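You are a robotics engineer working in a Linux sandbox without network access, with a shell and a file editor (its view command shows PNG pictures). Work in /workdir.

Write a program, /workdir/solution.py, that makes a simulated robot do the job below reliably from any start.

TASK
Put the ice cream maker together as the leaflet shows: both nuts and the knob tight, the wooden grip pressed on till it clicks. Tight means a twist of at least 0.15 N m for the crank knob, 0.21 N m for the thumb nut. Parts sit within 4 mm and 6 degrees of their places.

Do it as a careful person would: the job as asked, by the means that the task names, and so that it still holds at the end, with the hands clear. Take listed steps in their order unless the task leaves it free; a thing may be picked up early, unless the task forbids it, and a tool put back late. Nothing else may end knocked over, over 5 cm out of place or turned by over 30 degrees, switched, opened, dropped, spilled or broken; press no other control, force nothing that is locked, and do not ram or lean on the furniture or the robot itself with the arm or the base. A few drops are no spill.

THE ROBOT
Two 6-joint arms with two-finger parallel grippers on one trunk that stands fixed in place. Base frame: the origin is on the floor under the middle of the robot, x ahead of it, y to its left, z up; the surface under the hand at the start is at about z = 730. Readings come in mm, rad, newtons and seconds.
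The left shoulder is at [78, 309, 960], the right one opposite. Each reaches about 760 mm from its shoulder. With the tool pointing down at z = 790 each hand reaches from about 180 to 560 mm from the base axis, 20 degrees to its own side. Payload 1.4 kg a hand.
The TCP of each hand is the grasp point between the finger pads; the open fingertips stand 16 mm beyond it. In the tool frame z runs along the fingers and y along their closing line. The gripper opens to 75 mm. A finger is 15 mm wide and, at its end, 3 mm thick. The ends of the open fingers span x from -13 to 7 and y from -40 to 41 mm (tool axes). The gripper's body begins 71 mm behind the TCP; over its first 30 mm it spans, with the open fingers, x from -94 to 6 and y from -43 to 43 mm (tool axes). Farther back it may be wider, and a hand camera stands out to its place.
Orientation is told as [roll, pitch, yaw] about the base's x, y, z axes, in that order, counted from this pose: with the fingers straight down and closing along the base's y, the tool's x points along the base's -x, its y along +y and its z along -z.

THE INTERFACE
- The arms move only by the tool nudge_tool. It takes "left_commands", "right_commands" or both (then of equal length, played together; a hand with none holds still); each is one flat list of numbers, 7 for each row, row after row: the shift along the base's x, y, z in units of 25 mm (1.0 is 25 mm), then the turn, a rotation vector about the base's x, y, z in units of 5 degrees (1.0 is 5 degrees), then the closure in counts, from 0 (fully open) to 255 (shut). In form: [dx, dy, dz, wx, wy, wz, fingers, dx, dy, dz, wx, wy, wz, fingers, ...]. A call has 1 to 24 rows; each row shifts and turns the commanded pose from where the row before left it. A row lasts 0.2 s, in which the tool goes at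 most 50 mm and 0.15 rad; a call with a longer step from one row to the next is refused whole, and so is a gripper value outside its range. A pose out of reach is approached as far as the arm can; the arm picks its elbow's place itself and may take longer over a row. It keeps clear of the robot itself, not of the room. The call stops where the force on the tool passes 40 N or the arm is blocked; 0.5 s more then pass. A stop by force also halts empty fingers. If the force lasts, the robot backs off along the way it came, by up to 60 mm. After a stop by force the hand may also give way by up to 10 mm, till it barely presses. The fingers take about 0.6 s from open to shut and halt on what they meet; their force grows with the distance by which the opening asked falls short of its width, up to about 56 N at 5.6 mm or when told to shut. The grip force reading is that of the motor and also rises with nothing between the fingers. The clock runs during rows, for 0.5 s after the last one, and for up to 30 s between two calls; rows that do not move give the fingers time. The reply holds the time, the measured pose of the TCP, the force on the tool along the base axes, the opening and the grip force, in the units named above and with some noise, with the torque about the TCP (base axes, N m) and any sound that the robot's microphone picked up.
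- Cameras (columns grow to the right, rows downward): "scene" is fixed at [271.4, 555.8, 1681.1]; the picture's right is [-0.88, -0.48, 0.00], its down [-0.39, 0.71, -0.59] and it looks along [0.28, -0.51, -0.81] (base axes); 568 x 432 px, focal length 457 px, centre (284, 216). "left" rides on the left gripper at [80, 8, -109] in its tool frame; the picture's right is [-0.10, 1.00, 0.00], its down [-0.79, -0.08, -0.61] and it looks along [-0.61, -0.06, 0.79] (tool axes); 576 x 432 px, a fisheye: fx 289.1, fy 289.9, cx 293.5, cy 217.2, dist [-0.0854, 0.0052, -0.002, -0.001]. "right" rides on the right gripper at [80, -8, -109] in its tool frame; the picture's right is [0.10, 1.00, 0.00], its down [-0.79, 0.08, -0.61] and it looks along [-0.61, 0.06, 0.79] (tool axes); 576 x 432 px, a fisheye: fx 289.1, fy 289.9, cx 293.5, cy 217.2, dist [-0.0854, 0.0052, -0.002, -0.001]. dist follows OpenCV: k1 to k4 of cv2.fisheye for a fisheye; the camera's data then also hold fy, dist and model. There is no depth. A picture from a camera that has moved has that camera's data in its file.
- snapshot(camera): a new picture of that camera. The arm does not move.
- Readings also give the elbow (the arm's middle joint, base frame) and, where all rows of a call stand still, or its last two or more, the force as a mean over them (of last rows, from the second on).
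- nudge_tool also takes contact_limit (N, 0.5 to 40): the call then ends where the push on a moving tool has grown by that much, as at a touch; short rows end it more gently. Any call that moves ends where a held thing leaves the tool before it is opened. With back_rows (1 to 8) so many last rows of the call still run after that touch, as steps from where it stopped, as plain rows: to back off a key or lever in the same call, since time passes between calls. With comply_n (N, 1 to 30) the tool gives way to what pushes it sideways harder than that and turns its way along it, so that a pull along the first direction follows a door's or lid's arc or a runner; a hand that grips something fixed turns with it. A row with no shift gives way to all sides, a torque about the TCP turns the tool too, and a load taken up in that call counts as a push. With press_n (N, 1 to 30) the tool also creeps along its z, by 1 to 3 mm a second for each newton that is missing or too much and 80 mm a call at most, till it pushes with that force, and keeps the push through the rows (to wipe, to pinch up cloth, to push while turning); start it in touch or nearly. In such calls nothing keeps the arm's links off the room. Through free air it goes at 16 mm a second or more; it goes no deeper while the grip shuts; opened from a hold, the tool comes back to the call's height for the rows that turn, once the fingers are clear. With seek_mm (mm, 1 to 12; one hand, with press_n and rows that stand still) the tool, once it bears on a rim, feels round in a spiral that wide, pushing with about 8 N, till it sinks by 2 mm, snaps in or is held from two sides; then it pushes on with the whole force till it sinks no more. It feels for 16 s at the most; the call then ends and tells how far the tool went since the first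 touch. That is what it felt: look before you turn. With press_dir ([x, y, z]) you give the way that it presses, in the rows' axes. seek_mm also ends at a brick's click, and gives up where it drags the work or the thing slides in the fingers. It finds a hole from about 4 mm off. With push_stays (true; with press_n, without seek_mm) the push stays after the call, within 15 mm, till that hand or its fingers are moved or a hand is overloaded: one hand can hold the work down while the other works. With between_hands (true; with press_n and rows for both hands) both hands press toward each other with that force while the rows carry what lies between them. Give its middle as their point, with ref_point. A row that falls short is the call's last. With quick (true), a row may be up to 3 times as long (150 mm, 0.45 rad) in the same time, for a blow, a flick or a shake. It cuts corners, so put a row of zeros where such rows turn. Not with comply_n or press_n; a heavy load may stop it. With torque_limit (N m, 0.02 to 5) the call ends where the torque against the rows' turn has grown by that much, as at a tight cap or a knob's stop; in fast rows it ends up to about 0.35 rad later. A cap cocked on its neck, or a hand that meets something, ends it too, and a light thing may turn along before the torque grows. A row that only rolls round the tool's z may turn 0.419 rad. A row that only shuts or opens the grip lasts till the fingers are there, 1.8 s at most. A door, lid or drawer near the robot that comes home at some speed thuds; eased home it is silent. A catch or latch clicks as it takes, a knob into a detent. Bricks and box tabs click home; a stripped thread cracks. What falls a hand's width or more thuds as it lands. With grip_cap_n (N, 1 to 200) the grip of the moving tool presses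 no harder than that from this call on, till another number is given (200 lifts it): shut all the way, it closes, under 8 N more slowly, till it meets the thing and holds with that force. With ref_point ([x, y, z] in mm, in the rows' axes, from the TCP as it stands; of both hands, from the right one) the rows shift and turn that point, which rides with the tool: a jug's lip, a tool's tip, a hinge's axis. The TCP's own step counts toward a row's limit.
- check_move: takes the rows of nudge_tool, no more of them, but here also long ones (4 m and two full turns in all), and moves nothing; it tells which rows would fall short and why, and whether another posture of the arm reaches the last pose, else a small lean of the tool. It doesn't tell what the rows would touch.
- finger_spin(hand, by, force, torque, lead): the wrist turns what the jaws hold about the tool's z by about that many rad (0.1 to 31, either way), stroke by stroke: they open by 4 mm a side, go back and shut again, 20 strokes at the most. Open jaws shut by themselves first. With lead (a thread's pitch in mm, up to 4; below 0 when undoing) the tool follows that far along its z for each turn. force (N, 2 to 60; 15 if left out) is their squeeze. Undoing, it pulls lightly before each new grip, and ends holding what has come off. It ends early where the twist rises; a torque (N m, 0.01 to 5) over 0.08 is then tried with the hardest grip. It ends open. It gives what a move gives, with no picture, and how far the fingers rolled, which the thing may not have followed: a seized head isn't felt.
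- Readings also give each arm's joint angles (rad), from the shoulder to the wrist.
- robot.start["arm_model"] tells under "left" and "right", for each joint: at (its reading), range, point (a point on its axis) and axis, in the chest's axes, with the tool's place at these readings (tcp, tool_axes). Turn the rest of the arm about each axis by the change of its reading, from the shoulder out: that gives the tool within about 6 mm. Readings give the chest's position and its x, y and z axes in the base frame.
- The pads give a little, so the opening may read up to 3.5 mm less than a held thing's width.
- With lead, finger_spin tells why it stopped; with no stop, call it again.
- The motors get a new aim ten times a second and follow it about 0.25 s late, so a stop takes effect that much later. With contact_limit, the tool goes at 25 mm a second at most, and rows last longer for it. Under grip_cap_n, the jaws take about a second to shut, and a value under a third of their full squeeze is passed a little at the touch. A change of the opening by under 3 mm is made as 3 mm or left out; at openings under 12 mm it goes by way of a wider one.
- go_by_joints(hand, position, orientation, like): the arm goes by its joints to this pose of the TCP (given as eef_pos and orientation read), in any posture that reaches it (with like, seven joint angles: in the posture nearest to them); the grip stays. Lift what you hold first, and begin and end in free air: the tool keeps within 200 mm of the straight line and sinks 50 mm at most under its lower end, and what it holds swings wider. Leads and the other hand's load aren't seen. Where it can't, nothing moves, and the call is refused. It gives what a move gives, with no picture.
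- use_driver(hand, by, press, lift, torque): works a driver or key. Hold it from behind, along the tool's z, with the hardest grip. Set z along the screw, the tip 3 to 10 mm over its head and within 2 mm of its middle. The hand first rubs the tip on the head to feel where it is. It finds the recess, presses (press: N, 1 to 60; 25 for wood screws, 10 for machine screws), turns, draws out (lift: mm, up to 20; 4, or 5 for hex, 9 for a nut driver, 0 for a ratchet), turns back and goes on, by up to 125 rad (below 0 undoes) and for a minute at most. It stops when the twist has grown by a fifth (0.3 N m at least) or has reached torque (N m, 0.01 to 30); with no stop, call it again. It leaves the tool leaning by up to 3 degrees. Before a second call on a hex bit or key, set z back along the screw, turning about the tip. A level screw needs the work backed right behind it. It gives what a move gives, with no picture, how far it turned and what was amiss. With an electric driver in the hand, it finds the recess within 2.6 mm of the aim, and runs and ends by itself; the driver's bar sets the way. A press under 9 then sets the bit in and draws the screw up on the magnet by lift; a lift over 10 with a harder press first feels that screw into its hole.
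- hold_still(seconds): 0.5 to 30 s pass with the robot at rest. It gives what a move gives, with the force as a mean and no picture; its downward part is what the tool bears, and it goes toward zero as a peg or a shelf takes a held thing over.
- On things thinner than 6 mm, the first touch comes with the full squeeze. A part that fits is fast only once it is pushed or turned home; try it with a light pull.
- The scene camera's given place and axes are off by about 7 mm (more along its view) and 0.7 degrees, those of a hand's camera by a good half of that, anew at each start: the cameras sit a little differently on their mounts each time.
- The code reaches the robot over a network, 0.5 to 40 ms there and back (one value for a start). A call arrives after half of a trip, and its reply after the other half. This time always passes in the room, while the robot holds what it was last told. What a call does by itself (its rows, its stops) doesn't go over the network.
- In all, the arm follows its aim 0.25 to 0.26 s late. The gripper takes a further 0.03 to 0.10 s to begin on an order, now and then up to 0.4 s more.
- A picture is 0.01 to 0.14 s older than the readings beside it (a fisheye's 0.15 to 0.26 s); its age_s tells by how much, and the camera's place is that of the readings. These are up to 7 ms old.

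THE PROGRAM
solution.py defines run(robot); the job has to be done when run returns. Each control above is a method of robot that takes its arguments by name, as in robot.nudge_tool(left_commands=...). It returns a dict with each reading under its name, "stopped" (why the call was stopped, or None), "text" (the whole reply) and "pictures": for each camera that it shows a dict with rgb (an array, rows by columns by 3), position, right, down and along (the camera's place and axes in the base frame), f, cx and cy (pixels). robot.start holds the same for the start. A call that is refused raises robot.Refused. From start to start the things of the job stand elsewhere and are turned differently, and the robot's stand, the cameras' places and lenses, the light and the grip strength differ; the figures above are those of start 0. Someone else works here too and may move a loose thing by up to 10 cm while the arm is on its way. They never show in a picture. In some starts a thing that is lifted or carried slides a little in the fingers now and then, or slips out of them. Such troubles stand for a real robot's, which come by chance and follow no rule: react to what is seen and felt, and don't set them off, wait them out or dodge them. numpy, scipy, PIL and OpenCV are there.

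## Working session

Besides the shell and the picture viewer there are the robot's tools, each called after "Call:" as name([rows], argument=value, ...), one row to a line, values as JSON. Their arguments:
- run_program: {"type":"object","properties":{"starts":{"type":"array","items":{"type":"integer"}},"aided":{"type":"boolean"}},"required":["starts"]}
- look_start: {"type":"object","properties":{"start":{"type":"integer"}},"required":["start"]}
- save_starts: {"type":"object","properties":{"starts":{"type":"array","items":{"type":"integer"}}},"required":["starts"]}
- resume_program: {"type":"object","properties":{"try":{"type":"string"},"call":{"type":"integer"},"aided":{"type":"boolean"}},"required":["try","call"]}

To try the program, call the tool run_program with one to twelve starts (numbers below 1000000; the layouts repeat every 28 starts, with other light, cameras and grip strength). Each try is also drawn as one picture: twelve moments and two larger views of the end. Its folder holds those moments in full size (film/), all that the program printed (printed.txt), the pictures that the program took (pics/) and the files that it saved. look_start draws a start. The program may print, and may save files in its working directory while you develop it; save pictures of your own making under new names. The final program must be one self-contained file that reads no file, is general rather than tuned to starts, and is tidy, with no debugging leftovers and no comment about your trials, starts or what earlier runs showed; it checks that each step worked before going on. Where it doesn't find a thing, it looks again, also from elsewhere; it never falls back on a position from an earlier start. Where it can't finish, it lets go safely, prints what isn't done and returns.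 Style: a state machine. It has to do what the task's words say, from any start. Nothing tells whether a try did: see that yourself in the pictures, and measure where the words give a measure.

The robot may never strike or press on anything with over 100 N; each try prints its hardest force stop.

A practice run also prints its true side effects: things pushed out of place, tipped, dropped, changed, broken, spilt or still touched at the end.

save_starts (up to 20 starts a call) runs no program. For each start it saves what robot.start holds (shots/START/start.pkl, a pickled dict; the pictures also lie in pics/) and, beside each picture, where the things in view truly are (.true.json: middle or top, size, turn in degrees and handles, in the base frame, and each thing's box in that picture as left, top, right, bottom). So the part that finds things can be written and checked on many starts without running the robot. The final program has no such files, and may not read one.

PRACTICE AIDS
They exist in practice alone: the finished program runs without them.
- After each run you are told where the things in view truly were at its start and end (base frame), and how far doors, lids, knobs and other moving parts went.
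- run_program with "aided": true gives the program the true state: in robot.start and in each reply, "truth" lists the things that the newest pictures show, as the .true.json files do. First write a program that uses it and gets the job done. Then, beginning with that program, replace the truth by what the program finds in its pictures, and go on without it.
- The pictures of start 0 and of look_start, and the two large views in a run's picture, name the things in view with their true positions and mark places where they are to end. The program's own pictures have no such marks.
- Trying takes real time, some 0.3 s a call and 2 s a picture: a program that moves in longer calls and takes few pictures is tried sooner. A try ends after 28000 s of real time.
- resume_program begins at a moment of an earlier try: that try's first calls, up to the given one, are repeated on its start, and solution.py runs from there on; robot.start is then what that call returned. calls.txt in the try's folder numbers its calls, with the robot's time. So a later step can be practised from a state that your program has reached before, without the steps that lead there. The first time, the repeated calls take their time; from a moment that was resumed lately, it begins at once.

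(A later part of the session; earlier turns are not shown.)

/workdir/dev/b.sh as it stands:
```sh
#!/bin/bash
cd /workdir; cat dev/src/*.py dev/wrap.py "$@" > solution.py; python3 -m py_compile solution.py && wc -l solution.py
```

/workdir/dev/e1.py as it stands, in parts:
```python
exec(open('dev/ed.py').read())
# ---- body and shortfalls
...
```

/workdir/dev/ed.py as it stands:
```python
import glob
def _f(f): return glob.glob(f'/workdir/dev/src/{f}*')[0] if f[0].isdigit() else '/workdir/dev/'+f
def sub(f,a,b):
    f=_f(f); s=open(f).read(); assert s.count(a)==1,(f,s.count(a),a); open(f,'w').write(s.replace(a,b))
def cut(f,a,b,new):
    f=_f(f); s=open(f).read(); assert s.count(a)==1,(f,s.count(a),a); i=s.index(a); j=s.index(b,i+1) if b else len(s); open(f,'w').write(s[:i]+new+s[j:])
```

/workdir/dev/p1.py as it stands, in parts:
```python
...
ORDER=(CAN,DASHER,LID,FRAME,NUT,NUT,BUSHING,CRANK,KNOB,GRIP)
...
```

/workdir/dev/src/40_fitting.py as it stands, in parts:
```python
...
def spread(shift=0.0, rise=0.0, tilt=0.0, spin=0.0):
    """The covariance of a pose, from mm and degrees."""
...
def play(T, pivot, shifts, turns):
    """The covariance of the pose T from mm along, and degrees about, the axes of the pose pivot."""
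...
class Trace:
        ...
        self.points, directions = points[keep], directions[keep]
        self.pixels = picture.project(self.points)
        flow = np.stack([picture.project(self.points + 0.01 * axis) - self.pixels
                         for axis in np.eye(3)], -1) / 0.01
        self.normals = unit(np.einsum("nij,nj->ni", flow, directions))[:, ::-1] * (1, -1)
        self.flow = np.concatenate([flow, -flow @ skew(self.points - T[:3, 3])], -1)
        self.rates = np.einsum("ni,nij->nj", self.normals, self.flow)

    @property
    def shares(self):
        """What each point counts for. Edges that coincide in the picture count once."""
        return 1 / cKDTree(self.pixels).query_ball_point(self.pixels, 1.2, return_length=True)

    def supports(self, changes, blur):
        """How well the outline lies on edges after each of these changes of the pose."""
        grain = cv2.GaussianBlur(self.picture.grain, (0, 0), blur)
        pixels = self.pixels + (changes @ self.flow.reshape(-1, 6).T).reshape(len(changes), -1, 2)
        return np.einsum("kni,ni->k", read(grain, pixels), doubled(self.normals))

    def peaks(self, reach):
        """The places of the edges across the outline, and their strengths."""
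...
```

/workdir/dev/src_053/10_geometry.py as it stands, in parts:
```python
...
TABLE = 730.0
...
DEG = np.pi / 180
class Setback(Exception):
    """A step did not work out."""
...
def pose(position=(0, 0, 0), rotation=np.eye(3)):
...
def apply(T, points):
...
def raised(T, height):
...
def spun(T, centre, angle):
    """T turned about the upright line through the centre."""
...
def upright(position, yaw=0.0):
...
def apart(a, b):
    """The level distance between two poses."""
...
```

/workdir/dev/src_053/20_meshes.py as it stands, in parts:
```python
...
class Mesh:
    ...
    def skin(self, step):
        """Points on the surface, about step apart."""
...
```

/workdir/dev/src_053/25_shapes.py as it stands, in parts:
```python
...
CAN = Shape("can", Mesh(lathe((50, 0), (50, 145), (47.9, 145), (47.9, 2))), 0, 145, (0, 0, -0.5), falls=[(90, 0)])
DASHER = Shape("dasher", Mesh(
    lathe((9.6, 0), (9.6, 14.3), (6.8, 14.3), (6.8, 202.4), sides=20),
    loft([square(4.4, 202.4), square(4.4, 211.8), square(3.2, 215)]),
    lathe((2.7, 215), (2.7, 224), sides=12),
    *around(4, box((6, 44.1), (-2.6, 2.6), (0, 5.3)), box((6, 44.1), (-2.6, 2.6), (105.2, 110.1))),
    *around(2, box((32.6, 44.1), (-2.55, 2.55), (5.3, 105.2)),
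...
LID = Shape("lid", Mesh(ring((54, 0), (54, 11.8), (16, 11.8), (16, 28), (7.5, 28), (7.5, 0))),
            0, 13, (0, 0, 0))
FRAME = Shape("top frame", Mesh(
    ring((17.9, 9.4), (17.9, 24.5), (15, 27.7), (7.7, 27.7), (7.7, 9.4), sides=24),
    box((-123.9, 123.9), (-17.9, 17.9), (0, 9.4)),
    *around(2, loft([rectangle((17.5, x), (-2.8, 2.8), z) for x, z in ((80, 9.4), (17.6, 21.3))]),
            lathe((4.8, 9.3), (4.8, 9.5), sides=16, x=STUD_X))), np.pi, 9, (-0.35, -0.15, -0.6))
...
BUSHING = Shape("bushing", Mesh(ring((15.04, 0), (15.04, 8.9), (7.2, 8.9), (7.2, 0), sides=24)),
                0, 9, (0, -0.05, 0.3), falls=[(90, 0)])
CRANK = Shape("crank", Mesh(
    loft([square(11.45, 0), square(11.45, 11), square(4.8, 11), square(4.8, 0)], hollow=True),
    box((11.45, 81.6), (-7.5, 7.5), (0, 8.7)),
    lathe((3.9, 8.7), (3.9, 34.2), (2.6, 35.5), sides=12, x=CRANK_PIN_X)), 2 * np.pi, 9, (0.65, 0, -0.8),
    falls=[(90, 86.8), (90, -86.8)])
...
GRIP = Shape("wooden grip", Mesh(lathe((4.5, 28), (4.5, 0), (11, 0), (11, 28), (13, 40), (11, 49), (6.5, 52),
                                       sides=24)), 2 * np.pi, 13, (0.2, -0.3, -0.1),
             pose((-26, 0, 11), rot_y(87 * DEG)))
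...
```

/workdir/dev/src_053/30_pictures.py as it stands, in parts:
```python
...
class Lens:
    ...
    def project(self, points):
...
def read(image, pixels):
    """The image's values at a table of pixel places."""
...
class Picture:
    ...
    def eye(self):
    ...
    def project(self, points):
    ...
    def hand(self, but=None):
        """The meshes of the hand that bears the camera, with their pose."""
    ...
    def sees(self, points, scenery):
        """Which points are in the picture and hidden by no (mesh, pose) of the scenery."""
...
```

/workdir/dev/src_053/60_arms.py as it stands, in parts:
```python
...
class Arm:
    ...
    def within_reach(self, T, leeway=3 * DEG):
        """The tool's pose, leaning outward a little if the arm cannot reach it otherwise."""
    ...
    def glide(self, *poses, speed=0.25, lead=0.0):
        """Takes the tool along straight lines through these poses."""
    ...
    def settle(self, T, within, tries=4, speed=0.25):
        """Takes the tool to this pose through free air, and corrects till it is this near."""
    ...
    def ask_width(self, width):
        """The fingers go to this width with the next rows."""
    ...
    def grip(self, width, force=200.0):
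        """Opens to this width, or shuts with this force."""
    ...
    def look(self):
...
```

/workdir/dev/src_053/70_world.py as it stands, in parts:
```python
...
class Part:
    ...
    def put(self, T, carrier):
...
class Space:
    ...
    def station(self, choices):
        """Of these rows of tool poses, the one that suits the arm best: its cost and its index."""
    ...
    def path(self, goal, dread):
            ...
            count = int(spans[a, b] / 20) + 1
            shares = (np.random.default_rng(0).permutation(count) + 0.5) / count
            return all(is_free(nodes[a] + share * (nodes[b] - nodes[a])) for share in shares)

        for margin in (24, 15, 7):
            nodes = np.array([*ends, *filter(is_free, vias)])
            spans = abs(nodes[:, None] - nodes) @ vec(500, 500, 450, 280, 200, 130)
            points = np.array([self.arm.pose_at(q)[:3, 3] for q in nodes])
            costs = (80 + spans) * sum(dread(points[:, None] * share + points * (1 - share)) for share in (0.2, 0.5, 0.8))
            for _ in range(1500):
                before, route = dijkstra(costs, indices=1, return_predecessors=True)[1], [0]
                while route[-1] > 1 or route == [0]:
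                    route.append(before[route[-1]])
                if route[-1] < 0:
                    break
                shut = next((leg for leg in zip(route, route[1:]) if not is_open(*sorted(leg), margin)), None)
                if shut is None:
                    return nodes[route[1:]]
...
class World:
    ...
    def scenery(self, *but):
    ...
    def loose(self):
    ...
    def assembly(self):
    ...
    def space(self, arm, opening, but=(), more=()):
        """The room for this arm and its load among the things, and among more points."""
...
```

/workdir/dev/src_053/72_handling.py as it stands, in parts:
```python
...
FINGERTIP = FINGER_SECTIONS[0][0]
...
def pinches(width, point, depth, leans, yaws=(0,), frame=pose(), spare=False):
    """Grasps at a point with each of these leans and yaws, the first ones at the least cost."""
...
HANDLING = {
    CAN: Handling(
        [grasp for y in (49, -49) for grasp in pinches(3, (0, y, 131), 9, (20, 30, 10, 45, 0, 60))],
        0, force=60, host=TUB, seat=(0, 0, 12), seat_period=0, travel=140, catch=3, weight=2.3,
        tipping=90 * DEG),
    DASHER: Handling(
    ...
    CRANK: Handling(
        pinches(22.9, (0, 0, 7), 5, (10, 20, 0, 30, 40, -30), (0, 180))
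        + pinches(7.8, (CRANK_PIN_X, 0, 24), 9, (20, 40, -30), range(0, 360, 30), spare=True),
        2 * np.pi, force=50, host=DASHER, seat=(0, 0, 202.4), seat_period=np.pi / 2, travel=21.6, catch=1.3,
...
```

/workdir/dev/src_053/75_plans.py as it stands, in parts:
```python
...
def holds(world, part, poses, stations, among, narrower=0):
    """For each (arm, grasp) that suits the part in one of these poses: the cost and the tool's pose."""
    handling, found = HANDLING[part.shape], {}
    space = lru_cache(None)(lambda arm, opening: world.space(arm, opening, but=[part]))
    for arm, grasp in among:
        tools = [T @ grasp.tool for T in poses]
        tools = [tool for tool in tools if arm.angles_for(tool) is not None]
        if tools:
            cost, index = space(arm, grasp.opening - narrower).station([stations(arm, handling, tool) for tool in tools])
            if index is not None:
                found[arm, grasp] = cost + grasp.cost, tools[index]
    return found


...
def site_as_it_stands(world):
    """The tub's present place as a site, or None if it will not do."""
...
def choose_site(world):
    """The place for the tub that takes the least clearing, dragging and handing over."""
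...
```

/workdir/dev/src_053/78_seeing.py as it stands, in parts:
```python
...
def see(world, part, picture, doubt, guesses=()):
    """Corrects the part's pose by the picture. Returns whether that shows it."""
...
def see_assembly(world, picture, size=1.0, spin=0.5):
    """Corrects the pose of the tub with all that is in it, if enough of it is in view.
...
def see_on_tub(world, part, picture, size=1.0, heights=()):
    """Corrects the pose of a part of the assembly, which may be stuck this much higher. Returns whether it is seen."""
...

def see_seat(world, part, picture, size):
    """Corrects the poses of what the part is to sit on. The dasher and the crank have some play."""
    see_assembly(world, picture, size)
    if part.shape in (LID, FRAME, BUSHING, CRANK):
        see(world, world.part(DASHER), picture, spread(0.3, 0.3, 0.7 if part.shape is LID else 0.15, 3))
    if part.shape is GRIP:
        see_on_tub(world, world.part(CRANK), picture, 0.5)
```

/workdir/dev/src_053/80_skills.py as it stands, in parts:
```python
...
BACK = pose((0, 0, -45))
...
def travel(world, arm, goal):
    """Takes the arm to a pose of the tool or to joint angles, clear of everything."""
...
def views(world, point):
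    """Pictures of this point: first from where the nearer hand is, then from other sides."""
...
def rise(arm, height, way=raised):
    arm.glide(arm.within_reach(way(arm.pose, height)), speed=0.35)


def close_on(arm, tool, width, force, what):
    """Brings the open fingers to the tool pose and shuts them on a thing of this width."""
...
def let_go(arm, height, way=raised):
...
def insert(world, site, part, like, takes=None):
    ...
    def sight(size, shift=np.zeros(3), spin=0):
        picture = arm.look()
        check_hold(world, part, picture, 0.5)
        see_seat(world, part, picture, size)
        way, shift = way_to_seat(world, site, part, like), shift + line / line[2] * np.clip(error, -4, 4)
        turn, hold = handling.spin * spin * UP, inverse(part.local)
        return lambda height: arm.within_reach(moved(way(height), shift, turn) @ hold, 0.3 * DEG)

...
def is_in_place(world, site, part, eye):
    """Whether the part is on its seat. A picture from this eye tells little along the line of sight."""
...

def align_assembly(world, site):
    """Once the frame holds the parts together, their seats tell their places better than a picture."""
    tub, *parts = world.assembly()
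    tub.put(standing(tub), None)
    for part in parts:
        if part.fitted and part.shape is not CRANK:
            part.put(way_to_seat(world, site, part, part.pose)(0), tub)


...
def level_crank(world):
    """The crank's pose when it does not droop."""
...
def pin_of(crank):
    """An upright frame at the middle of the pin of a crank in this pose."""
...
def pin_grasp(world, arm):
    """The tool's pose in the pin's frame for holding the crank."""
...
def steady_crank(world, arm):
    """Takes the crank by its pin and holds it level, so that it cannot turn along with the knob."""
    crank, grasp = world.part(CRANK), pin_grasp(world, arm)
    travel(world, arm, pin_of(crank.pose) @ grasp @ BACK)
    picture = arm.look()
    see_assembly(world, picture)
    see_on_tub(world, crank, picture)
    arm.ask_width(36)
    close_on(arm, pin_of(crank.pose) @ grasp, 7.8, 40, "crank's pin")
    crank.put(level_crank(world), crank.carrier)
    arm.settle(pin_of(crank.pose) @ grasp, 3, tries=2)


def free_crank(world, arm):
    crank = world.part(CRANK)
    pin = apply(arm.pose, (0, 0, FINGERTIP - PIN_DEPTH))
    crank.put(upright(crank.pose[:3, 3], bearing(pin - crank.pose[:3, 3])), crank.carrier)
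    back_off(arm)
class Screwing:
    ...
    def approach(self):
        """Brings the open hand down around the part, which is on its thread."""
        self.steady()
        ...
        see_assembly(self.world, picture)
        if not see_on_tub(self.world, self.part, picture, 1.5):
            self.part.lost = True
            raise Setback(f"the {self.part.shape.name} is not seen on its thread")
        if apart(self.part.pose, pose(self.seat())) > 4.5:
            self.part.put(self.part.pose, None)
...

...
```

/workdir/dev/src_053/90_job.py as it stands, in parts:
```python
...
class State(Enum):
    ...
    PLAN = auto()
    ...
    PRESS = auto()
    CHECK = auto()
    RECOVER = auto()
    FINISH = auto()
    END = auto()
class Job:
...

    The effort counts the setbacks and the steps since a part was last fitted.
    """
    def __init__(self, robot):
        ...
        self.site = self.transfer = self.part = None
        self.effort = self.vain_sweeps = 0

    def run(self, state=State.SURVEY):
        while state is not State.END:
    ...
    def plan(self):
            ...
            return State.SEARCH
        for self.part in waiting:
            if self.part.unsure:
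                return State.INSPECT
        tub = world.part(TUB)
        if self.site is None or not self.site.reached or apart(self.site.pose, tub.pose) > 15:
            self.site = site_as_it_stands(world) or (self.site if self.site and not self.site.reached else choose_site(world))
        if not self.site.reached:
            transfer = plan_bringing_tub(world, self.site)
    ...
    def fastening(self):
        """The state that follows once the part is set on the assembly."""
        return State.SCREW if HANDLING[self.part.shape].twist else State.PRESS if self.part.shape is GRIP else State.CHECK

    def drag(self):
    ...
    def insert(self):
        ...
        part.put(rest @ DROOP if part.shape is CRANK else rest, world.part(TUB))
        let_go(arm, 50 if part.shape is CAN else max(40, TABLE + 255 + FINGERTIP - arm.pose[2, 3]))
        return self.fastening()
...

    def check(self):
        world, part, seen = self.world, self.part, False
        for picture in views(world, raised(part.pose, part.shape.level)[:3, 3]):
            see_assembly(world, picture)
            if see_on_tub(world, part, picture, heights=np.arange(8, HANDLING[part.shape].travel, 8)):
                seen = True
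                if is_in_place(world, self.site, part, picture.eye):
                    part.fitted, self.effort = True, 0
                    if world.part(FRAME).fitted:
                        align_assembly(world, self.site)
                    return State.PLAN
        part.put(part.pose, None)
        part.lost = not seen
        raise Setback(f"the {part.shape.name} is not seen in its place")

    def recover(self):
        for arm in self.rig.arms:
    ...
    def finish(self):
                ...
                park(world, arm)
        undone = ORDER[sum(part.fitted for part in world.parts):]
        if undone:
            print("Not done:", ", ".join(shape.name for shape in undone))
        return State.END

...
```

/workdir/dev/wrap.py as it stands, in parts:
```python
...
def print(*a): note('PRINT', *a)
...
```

```bash
cd /workdir && cat > /tmp/e2.py <<'E'
exec(open('dev/ed.py').read())
cut('78','def see_seat(',None,'''def redness(world, T, picture):
    """The share of the crank that looks red in the picture if it has this pose."""
    points = apply(T, CRANK.mesh.skin(3))
    seen = picture.sees(points, [(CRANK.mesh, T), *world.scenery(world.part(CRANK)), *picture.hand()])
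    red, blue, _ = read(picture.tints, picture.project(points)[None])[0, seen].T
    return np.sum((red > 0.15) & (abs(blue) < 0.45 * red + 0.03)) / max(len(red), 30)


def see_crank(world, picture, size=1.0, heights=()):
    """Corrects the pose of the crank on its shaft, on which it may have turned. Returns whether it is seen."""
    crank = world.part(CRANK)
    before = crank.pose
    turned = [spun(before, before[:3, 3], angle * DEG) for angle in range(0, 360, 6)]
    for prior in (before, max(turned, key=lambda T: redness(world, T, picture))):
        crank.put(prior, crank.carrier)
        if see_on_tub(world, crank, picture, size, heights) and redness(world, crank.pose, picture) > 0.15:
            return True
    crank.put(before, crank.carrier)
    return False


def see_placed(world, part, picture):
    """Whether the picture shows a part that was set on the assembly. The wooden grip goes round with the crank."""
    heights = np.arange(8, HANDLING[part.shape].travel, 8)
    see_assembly(world, picture)
    if part.shape is CRANK:
        return see_crank(world, picture, heights=heights)
    if part.shape is GRIP and see_crank(world, picture):
        pin = apply(world.part(CRANK).pose, HANDLING[GRIP].seat)
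        part.put(upright((*pin[:2], part.pose[2, 3])), part.carrier)
    return see_on_tub(world, part, picture, heights=heights)


def see_seat(world, part, picture, size):
    """Corrects the poses of what the part is to sit on. The dasher and the crank have some play."""
    see_assembly(world, picture, size)
    if part.shape in (LID, FRAME, BUSHING, CRANK):
        see(world, world.part(DASHER), picture, spread(0.3, 0.3, 0.7 if part.shape is LID else 0.15, 3))
    if part.shape is GRIP:
        see_crank(world, picture, 0.5)
''')
sub('80','''    arm.glide(arm.within_reach(way(arm.pose, height)), speed=0.35)
''','''    arm.settle(arm.within_reach(way(arm.pose, height)), 5, tries=3, speed=0.35)
''')
sub('80','''def align_assembly(''','''def confirm(world, part, is_right):
    """Looks at a part on the assembly till it is right as seen from some eye. If it never is, it counts as loose."""
    seen = False
    for picture in views(world, raised(part.pose, part.shape.level)[:3, 3]):
        if see_placed(world, part, picture):
            seen = True
            if is_right(picture.eye):
                return
    part.put(part.pose, None)
    part.lost = not seen
    raise Setback(f"the {part.shape.name} is not seen in its place")


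def align_assembly(''')
sub('80','''    """Takes the crank by its pin and holds it level, so that it cannot turn along with the knob."""
    crank, grasp = world.part(CRANK), pin_grasp(world, arm)
    travel(world, arm, pin_of(crank.pose) @ grasp @ BACK)
    picture = arm.look()
    see_assembly(world, picture)
    see_on_tub(world, crank, picture)
    arm.ask_width(36)
    close_on(arm, pin_of(crank.pose) @ grasp, 7.8, 40, "crank's pin")
    crank.put(level_crank(world), crank.carrier)
''','''    """Takes the crank by its pin and holds it level, so that it cannot turn along with the knob.

    If that fails, the crank has to be checked anew.
    """
    crank, grasp = world.part(CRANK), pin_grasp(world, arm)
    pin, crank.fitted = pin_of(crank.pose), False
    travel(world, arm, pin @ grasp @ BACK)
    picture = arm.look()
    see_assembly(world, picture)
    if see_crank(world, picture) and apart(pin_of(crank.pose), pin) > 20:
        raise Setback("the crank has turned")
    arm.ask_width(36)
    close_on(arm, pin_of(crank.pose) @ grasp, 7.8, 40, "crank's pin")
    crank.put(level_crank(world), crank.carrier)
    crank.fitted = True
''')
sub('80','''        if not see_on_tub(self.world, self.part, picture, 1.5):
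            self.part.lost = True
            raise Setback(f"the {self.part.shape.name} is not seen on its thread")
        if apart(''','''        see_on_tub(self.world, self.part, picture, 1.5)
        if apart(''')
sub('80','''    picture = arm.look()
    see_seat(world, grip, picture, 1.0)
    if not see(world, grip, picture, spread(2, 2, 1, 0)):
        raise Setback("the wooden grip is not seen on its pin")
''','''    if not see_placed(world, grip, arm.look()) or apart(grip.pose, head) > 15:
        raise Setback("the wooden grip is not where it was set")
''')
sub('72','''        pinches(22.9, (0, 0, 7), 5, (10, 20, 0, 30, 40, -30), (0, 180))
''','''        pinches(22.9, (0, 0, 7), 5, (10, 20, 0, 27), (0, 180))
        + pinches(22.9, (0, 0, 7), 5, (40, -30), (0, 180), spare=True)
''')
sub('90','''    CHECK = auto()
''','''    CHECK = auto()
    LOCATE = auto()
''')
sub('90','''        self.effort = self.vain_sweeps = 0
''','''        self.effort = self.vain_sweeps = self.most_fitted = 0
''')
sub('90','''    The effort counts the setbacks and the steps since a part was last fitted.''','''    The effort counts the setbacks and the steps since one more part was fitted.''')
sub('90','''            self.site = site_as_it_stands(world) or (self.site if self.site and not self.site.reached else choose_site(world))
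''','''            chosen = self.site if self.site and not self.site.reached else None
            self.site = site_as_it_stands(world) or chosen or choose_site(world)
''')
sub('90','''        for self.part in waiting:
            if self.part.carrier is tub:
                return self.fastening()
        shape = min((part.shape for part in waiting), key=ORDER.index)
''','''        shape = waiting[0].shape
        for self.part in waiting:
            if self.part.carrier is tub and self.part.shape is shape:
                return State.LOCATE
            self.part.put(self.part.pose, None)
''')
sub('90','''        return State.SCREW if HANDLING[self.part.shape].twist else State.PRESS if self.part.shape is GRIP else State.CHECK
''','''        if HANDLING[self.part.shape].twist:
            return State.SCREW
        return State.PRESS if self.part.shape is GRIP else State.CHECK
''')
sub('90','''else max(40, TABLE + 255''','''else max(50 if part.shape is GRIP else 40, TABLE + 255''')
cut('90','    def check(self):','    def recover(self):','''    def check(self):
        world, part = self.world, self.part
        confirm(world, part, lambda eye: is_in_place(world, self.site, part, eye))
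        part.fitted = True
        if world.part(FRAME).fitted:
            align_assembly(world, self.site)
        if self.count > self.most_fitted:
            self.most_fitted, self.effort = self.count, 0
        return State.PLAN

    def locate(self):
        confirm(self.world, self.part, lambda eye: True)
        return self.fastening()

''')
sub('90','''    def run(self, state=State.SURVEY):''','''    @property
    def count(self):
        return sum(part.fitted for part in self.world.parts)

    def run(self, state=State.SURVEY):''')
sub('90','''        undone = ORDER[sum(part.fitted for part in world.parts):]
        if undone:
            print("Not done:", ", ".join(shape.name for shape in undone))
''','''        if self.count < len(ORDER):
            print("Not done:", ", ".join(shape.name for shape in ORDER[self.count:]))
''')
sub('90','''        let_go(arm, 50 if part.shape is CAN else max(50 if part.shape is GRIP else 40, TABLE + 255 + FINGERTIP - arm.pose[2, 3]))
''','''        let_go(arm, 52 if part.shape in (CAN, GRIP) else max(40, TABLE + 255 + FINGERTIP - arm.pose[2, 3]))
''')
sub('70','''            costs = (80 + spans) * sum(dread(points[:, None] * share + points * (1 - share)) for share in (0.2, 0.5, 0.8))
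''','''            dreads = sum(dread(points[:, None] * share + points * (1 - share)) for share in (0.2, 0.5, 0.8))
            costs = (80 + spans) * dreads
''')
sub('75','''            cost, index = space(arm, grasp.opening - narrower).station([stations(arm, handling, tool) for tool in tools])
''','''            choices = [stations(arm, handling, tool) for tool in tools]
            cost, index = space(arm, grasp.opening - narrower).station(choices)
''')
E
python3 /tmp/e2.py && bash dev/b.sh && grep -n "def upright" -A4 dev/src/10_geometry.py; grep -n "def apart" -A4 dev/src/10_geometry.py; awk 'length>120{print FILENAME": "FNR}' dev/src/*.py; cat dev/p1.py
```

```text
2739 solution.py
130:def upright(position, yaw=0.0):
131-    return pose(position, rot_z(yaw))
132-
133-
134-def yaw_of(T):
146:def apart(a, b):
147-    """The level distance between two poses."""
148-    return length(a[:2, 3] - b[:2, 3])
149-
150-
"""offline dry run of the planner on surveyed worlds"""
exec(open('/workdir/dev/lib.py').read())
ORDER=(CAN,DASHER,LID,FRAME,NUT,NUT,BUSHING,CRANK,KNOB,GRIP)
def lean(T): return round((180-tilt_of(T)/DEG)*(-1 if T[2,0]>0.1 else 1))
def dry(w,out):
    tub=w.part(TUB); site=site_as_it_stands(w) or choose_site(w); first=topview(w,[(TUB,site.pose)],0.3)
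    def do(t):
        out.append(f'({t.part.shape.name[-4:].strip()} {t.arm.name[0]}{lean(t.pick)})'); t.part.put(settled(t.part.shape,t.end),None)
    out.append(f'{site.arm.name[0]}{site.pose[:2,3].round().astype(int)}')
    for k in range(14):
        if site_as_it_stands(w): break
        t=plan_bringing_tub(w,site)
        if not t: raise Setback('tub')
        do(t)
    else: raise Setback('loop')
    site=site_as_it_stands(w); second=topview(w,[],0.3)
    for s in ORDER:
        p=[p for p in w.parts if p.shape is s and not p.fitted][0]
        for k in range(6):
            t=plan_fitting(w,site,p)
            if not t: raise Setback(s.name)
            if t.seats: break
            do(t)
        else: raise Setback('loop')
        p.put(t.end,tub); p.fitted=True; out.append(f'{t.arm.name[0]}{lean(t.drop)}')
    return first,second
ims=[]
for s in sys.argv[1:]:
    w=world_at(srun(s),65); t0=time.time(); out=[]
    try: ims+=dry(w,out)
    except Setback as e: out+=['FAIL',str(e)]; ims+=[topview(w,[],0.3)]*2
    print(s,'%.0fs'%(time.time()-t0),*out,flush=True)
show(ims,4)
```

```bash
cd /workdir && (OMP_NUM_THREADS=1 python3 dev/p1.py $(seq 0 13) > /tmp/pa.txt 2>&1 & OMP_NUM_THREADS=1 python3 dev/p1.py $(seq 14 27) > /tmp/pb.txt 2>&1; wait); cat /tmp/pa.txt /tmp/pb.txt | cut -c1-220
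```

```text
0 7s l[389 277] (can l20) (lid l20) (tub l60) l20 l75 l40 (rame r40) l20 l0 (nut r30) l0 l10 (rank r10) l10 (knob r0) l0 r87
1 4s l[387 229] l20 l60 l40 l40 (nut l30) l0 l0 l40 l20 (knob r0) l0 r87
2 7s l[393 229] (can l20) (lid l30) (tub l4) l20 l30 l40 (rame r20) l40 (nut r0) l0 l0 l20 (rank r27) l0 l0 r87
3 9s l[367 257] (can l20) (lid l20) (rank r10) (tub l30) l20 l45 l40 (rame r40) l20 (nut r30) l0 l0 l10 l10 l0 (grip r20) r87
4 10s l[325 159] (can l20) (sher l30) (lid l20) (tub l4) l20 l30 l40 r30 (nut r0) l0 (nut r0) l0 r30 (rank l20) l0 (knob r-33) l0 r-62
5 7s l[393 229] (can l20) (sher l30) (tub l4) l20 l30 l40 (rame r10) l40 (nut r0) l0 (nut r0) l0 l10 l20 l0 r-77
6 7s l[343 150] (can l20) (knob l0) (tub l4) l20 l30 l40 l20 (nut r0) l0 l0 r30 l20 l0 r-77
7 7s l[361 166] (can l20) (hing l10) (tub l16) l20 l30 l40 r40 l0 (nut r0) l0 l10 (rank r40) l10 (knob r0) l0 r87
8 9s l[351 145] (can l20) (lid l20) (tub l4) l20 l30 l40 r30 (nut r0) l0 (nut r0) l0 l10 (rank r20) l20 l0 r-77
9 9s l[324 244] (can r20) (rame r20) (hing l10) (rank l10) (tub l16) l20 l30 l40 l20 (nut r0) l0 (nut r0) l0 l10 l10 l0 r77
10 6s l[383 231] (can l20) (tub l4) l20 l30 l40 l40 (nut r10) l0 (nut r30) l0 l10 l0 (knob r0) l0 r87
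11 7s l[361 191] (can l20) (tub l30) l20 l30 l40 (rame r20) r40 (nut r20) l0 l0 r40 l27 (knob r0) l0 l-77
12 6s l[379 184] (can l20) (lid l20) (rank l10) (tub l45) l20 l30 l40 r40 l0 (nut r0) l0 r40 l10 (knob r0) l0 r87
13 7s l[360 140] (can l20) (nut l0) (tub l15) l20 l30 l40 r30 l0 (nut r40) l0 l20 (rank r20) l20 (knob r20) l0 r77
14 14s r[ 360 -140] (nut r0) (nut r0) (hing r30) (rank l40) (knob r-33) (grip r0) (tub r4) r60 l75 l40 r20 r0 r0 r20 (rank l20) r20 (knob r30) r0 r77
15 7s l[397 253] (can l20) (knob l0) (tub l4) l20 l30 l40 l40 (nut r0) l0 l0 l30 l10 l0 (grip r30) r87
16 9s l[351 145] (can l20) (sher l30) (lid l20) (hing l10) (tub l30) l20 l30 l40 r30 (nut l30) l0 l0 l10 (rank r0) l0 l0 r87
17 7s l[324 244] (can l20) (sher l30) (lid l20) (nut l0) (tub l45) l20 l30 l40 l20 (nut r0) l0 l0 l40 (rank r40) l0 l0 r97
18 8s l[343 150] (nut l0) (rank l10) (tub l16) l20 l45 l40 r30 l0 (nut r0) l0 l10 l10 (knob r20) l0 r87
19 7s l[377 209] (lid l20) (nut l-20) (nut l0) (tub l4) l20 l30 l40 (rame r30) l20 l0 l0 (hing r10) l10 l10 l0 r87
20 6s l[325 159] (can l20) (lid l20) (tub l4) l20 l30 l40 r30 (nut r0) l0 (nut l30) l0 r30 l0 l0 r87
21 9s l[360 140] (can l20) (hing l40) (tub l4) l20 l30 l40 r30 (nut r0) l0 (nut r0) l0 l10 (rank r20) l10 (knob r0) l0 r-47
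22 9s l[377 209] (sher l30) (tub l45) l20 l30 l40 (rame r40) l20 (nut r0) l0 (nut r0) l0 l30 l10 l0 l-62
23 6s l[377 255] (can r20) (sher l30) (tub l15) l20 l30 l40 (rame r20) l20 (nut r0) l0 l0 l30 l10 l0 r87
24 8s l[360 140] (can l20) (lid l20) (tub l4) l20 l30 l40 r30 (nut r0) l0 (nut r0) l0 l20 (rank r0) l0 l0 r-62
25 6s l[334 178] (can l20) (lid l20) (tub l15) l20 l30 l40 r40 l0 l0 r40 (rank r20) l10 l0 r87
26 7s l[360 140] (can l20) (tub l30) l20 l30 l40 r30 (nut r20) l0 l0 r30 (rank r10) l10 (knob r0) l0 r87
27 7s l[387 206] (can l21) (tub l30) l20 l60 l40 (rame r40) l20 (nut r20) l0 l0 l30 (rank l40) l10 (knob r10) l0 r-62
```

Call:
run_program(starts=[36,38,28,29,30,31,35,33,42,32,37,49], aided=true)

```text
start 36: the program ran to its end; ended at 2069 s after 1139 calls; force stops 0; side effects: none; picture: runs/054_start36/film.png
truly, at the start (base frame, mm): wooden tub middle [566.0, 175.0, 830.0], turned 120.0 degrees; cream can middle [332.0, 144.0, 802.0], turned 136.0 degrees; dasher middle [558.0, 486.0, 842.0], turned -38.0 degrees; can lid middle [308.0, 324.0, 744.0], turned 113.0 degrees; top frame middle [414.0, -377.0, 744.0], turned -180.0 degrees; white bushing middle [299.0, -120.0, 734.0], turned -14.0 degrees; crank middle [527.0, -141.0, 748.0], turned 86.0 degrees; thumb nut middle [273.0, -247.0, 737.0], turned -151.0 degrees; thumb nut middle [475.0, -61.0, 737.0], turned 85.0 degrees; crank knob middle [266.0, -68.0, 739.0], turned 66.0 degrees; wooden grip middle [360.0, -316.0, 742.0], turned -2.0 degrees
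truly, at the end (base frame, mm): wooden tub middle [356.0, 144.0, 830.0], turned 64.0 degrees; cream can middle [356.0, 143.0, 814.0], turned 125.0 degrees; can lid middle [356.0, 144.0, 893.0], turned -20.0 degrees; top frame middle [356.0, 144.0, 925.0], turned -115.0 degrees; white bushing middle [356.0, 143.0, 943.0], turned 21.0 degrees; crank middle [350.0, 109.0, 966.0], turned -99.0 degrees; thumb nut middle [403.0, 241.0, 928.0], turned -71.0 degrees; thumb nut middle [309.0, 47.0, 928.0], turned 126.0 degrees; crank knob middle [356.0, 143.0, 970.0], turned -170.0 degrees; wooden grip middle [344.0, 72.0, 985.0], turned -69.0 degrees
calls 1139 wall 4923 cpu 215 fitted 10 Setback: the right arm did not get through (out of reach).

start 38: the program ran to its end; ended at 1967 s after 1056 calls; force stops 0; side effects: none; picture: runs/054_start38/film.png
truly, at the start (base frame, mm): wooden tub middle [547.0, 207.0, 830.0], turned -83.0 degrees; cream can middle [353.0, 247.0, 802.0], turned -122.0 degrees; dasher middle [494.0, 451.0, 842.0], turned -103.0 degrees; can lid middle [300.0, 462.0, 744.0], turned -176.0 degrees; top frame middle [417.0, -206.0, 744.0], turned -79.0 degrees; white bushing middle [281.0, 10.0, 734.0], turned -147.0 degrees; crank middle [359.0, 11.0, 748.0], turned -62.0 degrees; thumb nut middle [560.0, -7.0, 737.0], turned 140.0 degrees; thumb nut middle [505.0, -180.0, 737.0], turned 24.0 degrees; crank knob middle [275.0, -307.0, 739.0], turned 31.0 degrees; wooden grip middle [288.0, -119.0, 742.0], turned -24.0 degrees
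truly, at the end (base frame, mm): wooden tub middle [377.0, 220.0, 830.0], turned -105.0 degrees; cream can middle [377.0, 220.0, 814.0], turned -139.0 degrees; can lid middle [377.0, 220.0, 893.0], turned -117.0 degrees; top frame middle [377.0, 220.0, 925.0], turned -105.0 degrees; white bushing middle [377.0, 220.0, 943.0], turned -102.0 degrees; crank middle [351.0, 197.0, 966.0], turned -138.0 degrees; thumb nut middle [349.0, 116.0, 928.0], turned -137.0 degrees; thumb nut middle [404.0, 324.0, 928.0], turned 78.0 degrees; crank knob middle [377.0, 220.0, 970.0], turned -89.0 degrees; wooden grip middle [324.0, 172.0, 985.0], turned -69.0 degrees
calls 1056 wall 4793 cpu 199 fitted 10

start 28: the program ran to its end; ended at 2126 s after 1180 calls; force stops 0; side effects: none; picture: runs/054_start28/film.png
truly, at the start (base frame, mm): wooden tub middle [705.0, 93.0, 830.0], turned -177.0 degrees; cream can middle [479.0, 166.0, 802.0], turned -29.0 degrees; dasher middle [763.0, 300.0, 842.0], turned 144.0 degrees; can lid middle [457.0, 338.0, 744.0], turned 45.0 degrees; top frame middle [622.0, -325.0, 744.0], turned -126.0 degrees; white bushing middle [374.0, 75.0, 734.0], turned -45.0 degrees; crank middle [443.0, -212.0, 748.0], turned -79.0 degrees; thumb nut middle [441.0, 50.0, 737.0], turned 52.0 degrees; thumb nut middle [503.0, -407.0, 737.0], turned 172.0 degrees; crank knob middle [339.0, -199.0, 739.0], turned -111.0 degrees; wooden grip middle [462.0, -54.0, 742.0], turned 128.0 degrees
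truly, at the end (base frame, mm): wooden tub middle [392.0, 280.0, 830.0], turned -94.0 degrees; cream can middle [391.0, 280.0, 814.0], turned -23.0 degrees; can lid middle [391.0, 280.0, 893.0], turned 54.0 degrees; top frame middle [391.0, 279.0, 925.0], turned -95.0 degrees; white bushing middle [391.0, 280.0, 943.0], turned -20.0 degrees; crank middle [385.0, 246.0, 966.0], turned -100.0 degrees; thumb nut middle [383.0, 172.0, 928.0], turned 151.0 degrees; thumb nut middle [400.0, 387.0, 928.0], turned -14.0 degrees; crank knob middle [391.0, 280.0, 970.0], turned 21.0 degrees; wooden grip middle [378.0, 209.0, 985.0], turned -169.0 degrees
truly, parts that move: radio volume knob turns from 0 (shut) to 270 (open) degrees: 0 at the start, 0 to 0 on the way, 0 at the end; radio tuning knob turns from 0 (shut) to 270 (open) degrees: 0 at the start, 0 to 0 on the way, 0 at the end
calls 1180 wall 4992 cpu 187 fitted 10

start 29: the program ran to its end; ended at 1644 s after 975 calls; force stops 0; side effects: none; picture: runs/054_start29/film.png
truly, at the start (base frame, mm): wooden tub middle [386.0, 240.0, 830.0], turned -88.0 degrees; cream can middle [428.0, 446.0, 802.0], turned 165.0 degrees; dasher middle [706.0, 438.0, 842.0], turned -7.0 degrees; can lid middle [394.0, 655.0, 744.0], turned -6.0 degrees; top frame middle [541.0, -121.0, 744.0], turned 87.0 degrees; white bushing middle [368.0, -225.0, 734.0], turned -146.0 degrees; crank middle [403.0, -30.0, 748.0], turned 123.0 degrees; thumb nut middle [631.0, 299.0, 737.0], turned 93.0 degrees; thumb nut middle [330.0, -37.0, 737.0], turned -127.0 degrees; crank knob middle [331.0, -170.0, 739.0], turned -72.0 degrees; wooden grip middle [474.0, -43.0, 742.0], turned -89.0 degrees
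truly, at the end (base frame, mm): wooden tub middle [385.0, 239.0, 830.0], turned -88.0 degrees; cream can middle [384.0, 239.0, 814.0], turned 135.0 degrees; can lid middle [384.0, 239.0, 893.0], turned -96.0 degrees; top frame middle [385.0, 239.0, 925.0], turned 92.0 degrees; white bushing middle [385.0, 239.0, 943.0], turned -100.0 degrees; crank middle [349.0, 228.0, 962.0], turned -162.0 degrees; thumb nut middle [389.0, 131.0, 928.0], turned -177.0 degrees; thumb nut middle [382.0, 347.0, 928.0], turned 36.0 degrees; crank knob middle [346.0, 29.0, 739.0], turned -66.0 degrees; wooden grip middle [474.0, -43.0, 742.0], turned -89.0 degrees
truly, parts that move: radio volume knob turns from 0 (shut) to 270 (open) degrees: 0 at the start, 0 to 0 on the way, 0 at the end; radio tuning knob turns from 0 (shut) to 270 (open) degrees: 0 at the start, 0 to 0 on the way, 0 at the end
calls 975 wall 3481 cpu 171 fitted 8 Setback: there is no room to turn the knob. Setback: there is no room to turn the knob. Setback: there is no room to turn the knob. Setback: there is no room to turn the knob. Not done: knob, wooden grip

start 30: the program ran to its end; ended at 2310 s after 1286 calls; force stops 0; side effects: none; picture: runs/054_start30/film.png
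truly, at the start (base frame, mm): wooden tub middle [537.0, 237.0, 830.0], turned 100.0 degrees; cream can middle [319.0, 215.0, 802.0], turned -81.0 degrees; dasher middle [551.0, 471.0, 842.0], turned 153.0 degrees; can lid middle [316.0, 394.0, 744.0], turned -65.0 degrees; top frame middle [535.0, -185.0, 744.0], turned -96.0 degrees; white bushing middle [557.0, 37.0, 734.0], turned -13.0 degrees; crank middle [617.0, -175.0, 748.0], turned 62.0 degrees; thumb nut middle [306.0, 48.0, 737.0], turned -93.0 degrees; thumb nut middle [321.0, -228.0, 737.0], turned -152.0 degrees; crank knob middle [362.0, 8.0, 739.0], turned -100.0 degrees; wooden grip middle [439.0, -49.0, 742.0], turned 104.0 degrees
truly, at the end (base frame, mm): wooden tub middle [407.0, 214.0, 830.0], turned 76.0 degrees; cream can middle [406.0, 215.0, 814.0], turned -80.0 degrees; can lid middle [406.0, 215.0, 893.0], turned 119.0 degrees; top frame middle [406.0, 215.0, 925.0], turned -104.0 degrees; white bushing middle [406.0, 215.0, 943.0], turned -13.0 degrees; crank middle [375.0, 198.0, 966.0], turned -152.0 degrees; thumb nut middle [434.0, 319.0, 928.0], turned 58.0 degrees; thumb nut middle [380.0, 109.0, 928.0], turned -6.0 degrees; crank knob middle [406.0, 215.0, 970.0], turned 44.0 degrees; wooden grip middle [342.0, 181.0, 985.0], turned -164.0 degrees
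calls 1286 wall 5645 cpu 221 fitted 10

start 31: the simulator could not run this start; take another

start 35: the program ran to its end; ended at 2403 s after 1391 calls; force stops 0; side effects: ice knob on the floor; picture: runs/054_start35/film.png
truly, at the start (base frame, mm): wooden tub middle [626.0, 125.0, 830.0], turned -22.0 degrees; cream can middle [376.0, 176.0, 802.0], turned 29.0 degrees; dasher middle [576.0, 382.0, 842.0], turned -106.0 degrees; can lid middle [356.0, 401.0, 744.0], turned -97.0 degrees; top frame middle [577.0, -198.0, 744.0], turned 88.0 degrees; white bushing middle [393.0, 58.0, 734.0], turned 79.0 degrees; crank middle [422.0, -369.0, 748.0], turned -152.0 degrees; thumb nut middle [352.0, -128.0, 737.0], turned 126.0 degrees; thumb nut middle [543.0, -369.0, 737.0], turned -167.0 degrees; crank knob middle [438.0, -303.0, 739.0], turned 46.0 degrees; wooden grip middle [445.0, -158.0, 742.0], turned -143.0 degrees
truly, at the end (base frame, mm): wooden tub middle [371.0, 164.0, 830.0], turned 64.0 degrees; cream can middle [371.0, 166.0, 814.0], turned 1.0 degrees; dasher middle [371.0, 165.0, 858.0], turned -158.0 degrees; can lid middle [371.0, 165.0, 893.0], turned -62.0 degrees; top frame middle [371.0, 165.0, 925.0], turned 64.0 degrees; white bushing middle [372.0, 165.0, 943.0], turned 49.0 degrees; crank middle [337.0, 151.0, 962.0], turned -158.0 degrees; thumb nut middle [324.0, 67.0, 928.0], turned 166.0 degrees; thumb nut middle [418.0, 261.0, 928.0], turned 78.0 degrees; wooden grip middle [445.0, -158.0, 742.0], turned -143.0 degrees
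calls 1391 wall 4717 cpu 296 fitted 8 lost knob (array([ 672., -383.,  744.]), 90) true ([-97.0, -415.0, 12.0], 90) lost knob (array([ 716., -410.,  737.]), 90) true ([-97.0, -415.0, 12.0], 90) Setback: no way is found to go on. Setback: no way is found to go on. Not done: knob, wooden grip

start 33: the program ran to its end; ended at 2214 s after 1207 calls; force stops 0; side effects: none; picture: runs/054_start33/film.png
truly, at the start (base frame, mm): wooden tub middle [529.0, 177.0, 830.0], turned 107.0 degrees; cream can middle [310.0, 203.0, 802.0], turned 17.0 degrees; dasher middle [428.0, 406.0, 842.0], turned -169.0 degrees; can lid middle [283.0, 436.0, 744.0], turned -74.0 degrees; top frame middle [434.0, -390.0, 744.0], turned 171.0 degrees; white bushing middle [259.0, 84.0, 734.0], turned 89.0 degrees; crank middle [325.0, -195.0, 748.0], turned -119.0 degrees; thumb nut middle [518.0, -72.0, 737.0], turned 43.0 degrees; thumb nut middle [465.0, -319.0, 737.0], turned -6.0 degrees; crank knob middle [367.0, -14.0, 739.0], turned -49.0 degrees; wooden grip middle [304.0, -290.0, 742.0], turned -30.0 degrees
truly, at the end (base frame, mm): wooden tub middle [415.0, 203.0, 830.0], turned 76.0 degrees; cream can middle [416.0, 203.0, 814.0], turned 39.0 degrees; can lid middle [416.0, 203.0, 893.0], turned -40.0 degrees; top frame middle [416.0, 204.0, 925.0], turned 76.0 degrees; white bushing middle [416.0, 204.0, 943.0], turned 154.0 degrees; crank middle [401.0, 173.0, 966.0], turned -116.0 degrees; thumb nut middle [441.0, 308.0, 928.0], turned 121.0 degrees; thumb nut middle [389.0, 98.0, 928.0], turned -180.0 degrees; crank knob middle [416.0, 204.0, 970.0], turned 82.0 degrees; wooden grip middle [385.0, 139.0, 985.0], turned -81.0 degrees
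calls 1207 wall 4973 cpu 232 fitted 10 Setback: the left arm did not get through (stopped in row 8 (left hand): the held thing left the tool; the com lost top frame (array([ 242., -108.,  742.]), 0) true ([241.0, -120.0, 744.0], 0)

start 42: the simulator could not run this start; take another

start 32: the program ran to its end; ended at 2128 s after 1154 calls; force stops 0; side effects: none; picture: runs/054_start32/film.png
truly, at the start (base frame, mm): wooden tub middle [547.0, 87.0, 830.0], turned 9.0 degrees; cream can middle [245.0, 162.0, 802.0], turned -22.0 degrees; dasher middle [489.0, 288.0, 842.0], turned 128.0 degrees; can lid middle [317.0, 10.0, 744.0], turned 112.0 degrees; top frame middle [378.0, -248.0, 744.0], turned -83.0 degrees; white bushing middle [529.0, -261.0, 734.0], turned -84.0 degrees; crank middle [297.0, -139.0, 748.0], turned -80.0 degrees; thumb nut middle [262.0, -275.0, 737.0], turned 138.0 degrees; thumb nut middle [331.0, -416.0, 737.0], turned 91.0 degrees; crank knob middle [209.0, -265.0, 739.0], turned -35.0 degrees; wooden grip middle [413.0, -524.0, 742.0], turned -32.0 degrees
truly, at the end (base frame, mm): wooden tub middle [332.0, 162.0, 830.0], turned 61.0 degrees; cream can middle [332.0, 161.0, 814.0], turned -5.0 degrees; can lid middle [332.0, 162.0, 893.0], turned 128.0 degrees; top frame middle [332.0, 162.0, 925.0], turned -119.0 degrees; white bushing middle [332.0, 162.0, 943.0], turned -32.0 degrees; crank middle [298.0, 155.0, 966.0], turned -168.0 degrees; thumb nut middle [281.0, 67.0, 928.0], turned 145.0 degrees; thumb nut middle [384.0, 257.0, 928.0], turned -129.0 degrees; crank knob middle [332.0, 162.0, 970.0], turned 56.0 degrees; wooden grip middle [262.0, 147.0, 985.0], turned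 178.0 degrees
calls 1154 wall 5040 cpu 222 fitted 10

start 37: the simulator could not run this start; take another

start 49: the simulator could not run this start; take another
```

```bash
cd /workdir; python3 dev/tries.py 054; awk '/FETCH crank/{f=1} f' runs/054_start29/notes.txt | grep -v " roll " | head -50 | cut -c1-170
```

```text
054_start28 can:1 dasher:1 lid:1 frame:1 nut:1 nut:1 bushing:1 crank:1 knob:1 grip:2
054_start29 can:1 dasher:1 lid:1 frame:1 nut:1 nut:1 bushing:1 crank:1 knob:-1 knob:-1 knob:-1 knob:-1 knob:-1 knob:-1 knob:-1 knob:-1 knob:-1 knob:-1
054_start30 can:1 dasher:3 lid:1 frame:1 nut:2 nut:4 bushing:1 crank:1 knob:1 grip:1
054_start31
054_start32 can:1 dasher:1 lid:1 frame:1 nut:1 nut:1 bushing:1 crank:3 knob:2 grip:1
054_start33 can:1 dasher:1 lid:1 frame:1 nut:1 nut:1 bushing:1 crank:1 knob:1 grip:1
054_start35 can:1 dasher:1 lid:1 frame:8 nut:1 nut:1 bushing:1 crank:1 knob:3
054_start36 can:1 dasher:1 lid:1 frame:2 nut:1 nut:7 bushing:1 crank:4 knob:2 grip:1
054_start37
054_start38 can:1 dasher:1 lid:1 frame:2 nut:2 nut:2 bushing:1 crank:1 knob:1 grip:1
054_start42
054_start49 can:1
[619 1124s] FETCH crank left lean 20 [415. -69.] -> [382. 229.]
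[622 1130s]   see crank 0.53/280 0.63/282 [-4.7  4.1  6.2] [ 1.7  1.5 -0.1] 
[630 1141s]   see crank 0.56/374 [ 0.7 -0.6 -2.1] [-0.4 -0.1 -1.1] 
[631 1143s] INSERT
[635 1152s]   see crank 0.44/376 0.46/376 [1.2 0.3 0.2] [ 0.5 -2.1  0.1] 
[635 1152s]   see tub 0.58/210 [ 0.1 -0.6 -0.8] [-0.1  0.   0.1] 
[635 1152s]   see dasher 0.00/0 0.00/0 [0. 0. 0.] [0. 0. 0.] NONE
[639 1158s]   see crank 0.44/374 0.46/372 [ 0.1  0.  -0.4] [0.  0.1 0. ] 
[639 1158s]   see tub 0.62/216 [ 0.2 -0.4 -0. ] [-0.1 -0.  -0.1] 
[639 1158s]   see dasher 0.00/0 0.00/0 [0. 0. 0.] [0. 0. 0.] NONE
[646 1170s]  lower from 25.5 to 1.5 (0.0) in 5 [-1.   0.8] [-0.1 -0.2  0.1]
[650 1176s] CHECK
[652 1177s]   see tub 0.61/225 [-0.5  0.2 -0.2] [-0.1  0.1  0.2] 
[652 1177s]   see crank 0.49/296 0.51/297 [-2.1 -0.6  0.8] [-1.1  1.2  0.4] 
[653 1179s] PLAN
[653 1179s]    truth crank [  9.7 -36.4 214. ] yaw -74.00 tilt 11
[654 1182s] FETCH knob right lean 0 [ 323. -181.] -> [340.  20.]
[657 1187s]   see knob 0.69/88 [-0.1  0.   1.9] [-0.  0. -0.] 
[666 1201s]   see knob 0.67/82 [ 0.1 -0.   0.1] [-0.8  0.1 -0. ] 
[667 1203s] PUT_DOWN
[670 1207s]   see knob 0.65/82 [-0. -0.  0.] [0.1 0.3 0. ] 
[674 1214s]  lower from 6.4 to 1.2 (-2.0) in 3 [ 0.9 -0.3] [-0.1 -0.1 -0.1]
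[680 1221s]   see knob 0.63/89 [0.4 1.4 2.3] [-0.  0.  0.] 
[681 1223s] PLAN
[682 1228s] FETCH knob left lean 0 [341.  21.] -> [386. 230.]
[685 1235s]   see knob 0.64/87 [ 0.   0.5 -1. ] [-0.  0. -0.] 
[692 1246s]   see knob 0.68/80 [ 0.4 -0.1  0.5] [-0.2 -0.   0. ] 
[693 1247s] INSERT
[693 1247s]   at insert:2538 __init__:2299
[693 1247s] PRINT Setback: there is no room to turn the knob.
[693 1247s] RECOVER
[696 1252s] PLAN
[696 1252s] PUT_DOWN
[699 1255s]   see knob 0.68/77 [-0.  0.  0.] [0.2 0.1 0. ] 
[705 1265s]  lower from 5.6 to 1.3 (-2.0) in 3 [0.4 0.1] [0.1 0.1 0.2]
[711 1272s]   see knob 0.69/88 [ 0.1 -1.6  0.4] [-0.  0. -0.] 
[712 1274s] PLAN
[712 1274s] FETCH knob left lean 0 [340.  19.] -> [386. 230.]
[715 1277s]   see knob 0.68/91 [-0.2  0.4  0.5] [ 0. -0.  0.] 
[723 1290s]   see knob 0.67/80 [-0.5  0.8  0.4] [ 0.5 -0.1 -0.1] 
[724 1291s] INSERT
[724 1291s]   at insert:2538 __init__:2299
[724 1291s] PRINT Setback: there is no room to turn the knob.
[724 1291s] RECOVER
[727 1295s] PLAN
[727 1295s] PUT_DOWN
[730 1298s]   see knob 0.63/85 [-0.  0.  0.] [ 0.1  0.  -0. ] 
[736 1308s]  lower from 7.3 to 1.2 (-2.0) in 3 [-2.   1.1] [0.2 0.5 0.3]
[742 1315s]   see knob 0.65/92 [ 1.2 -0.6  0.7] [-0.  0.  0.] 
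[743 1316s] PLAN
```

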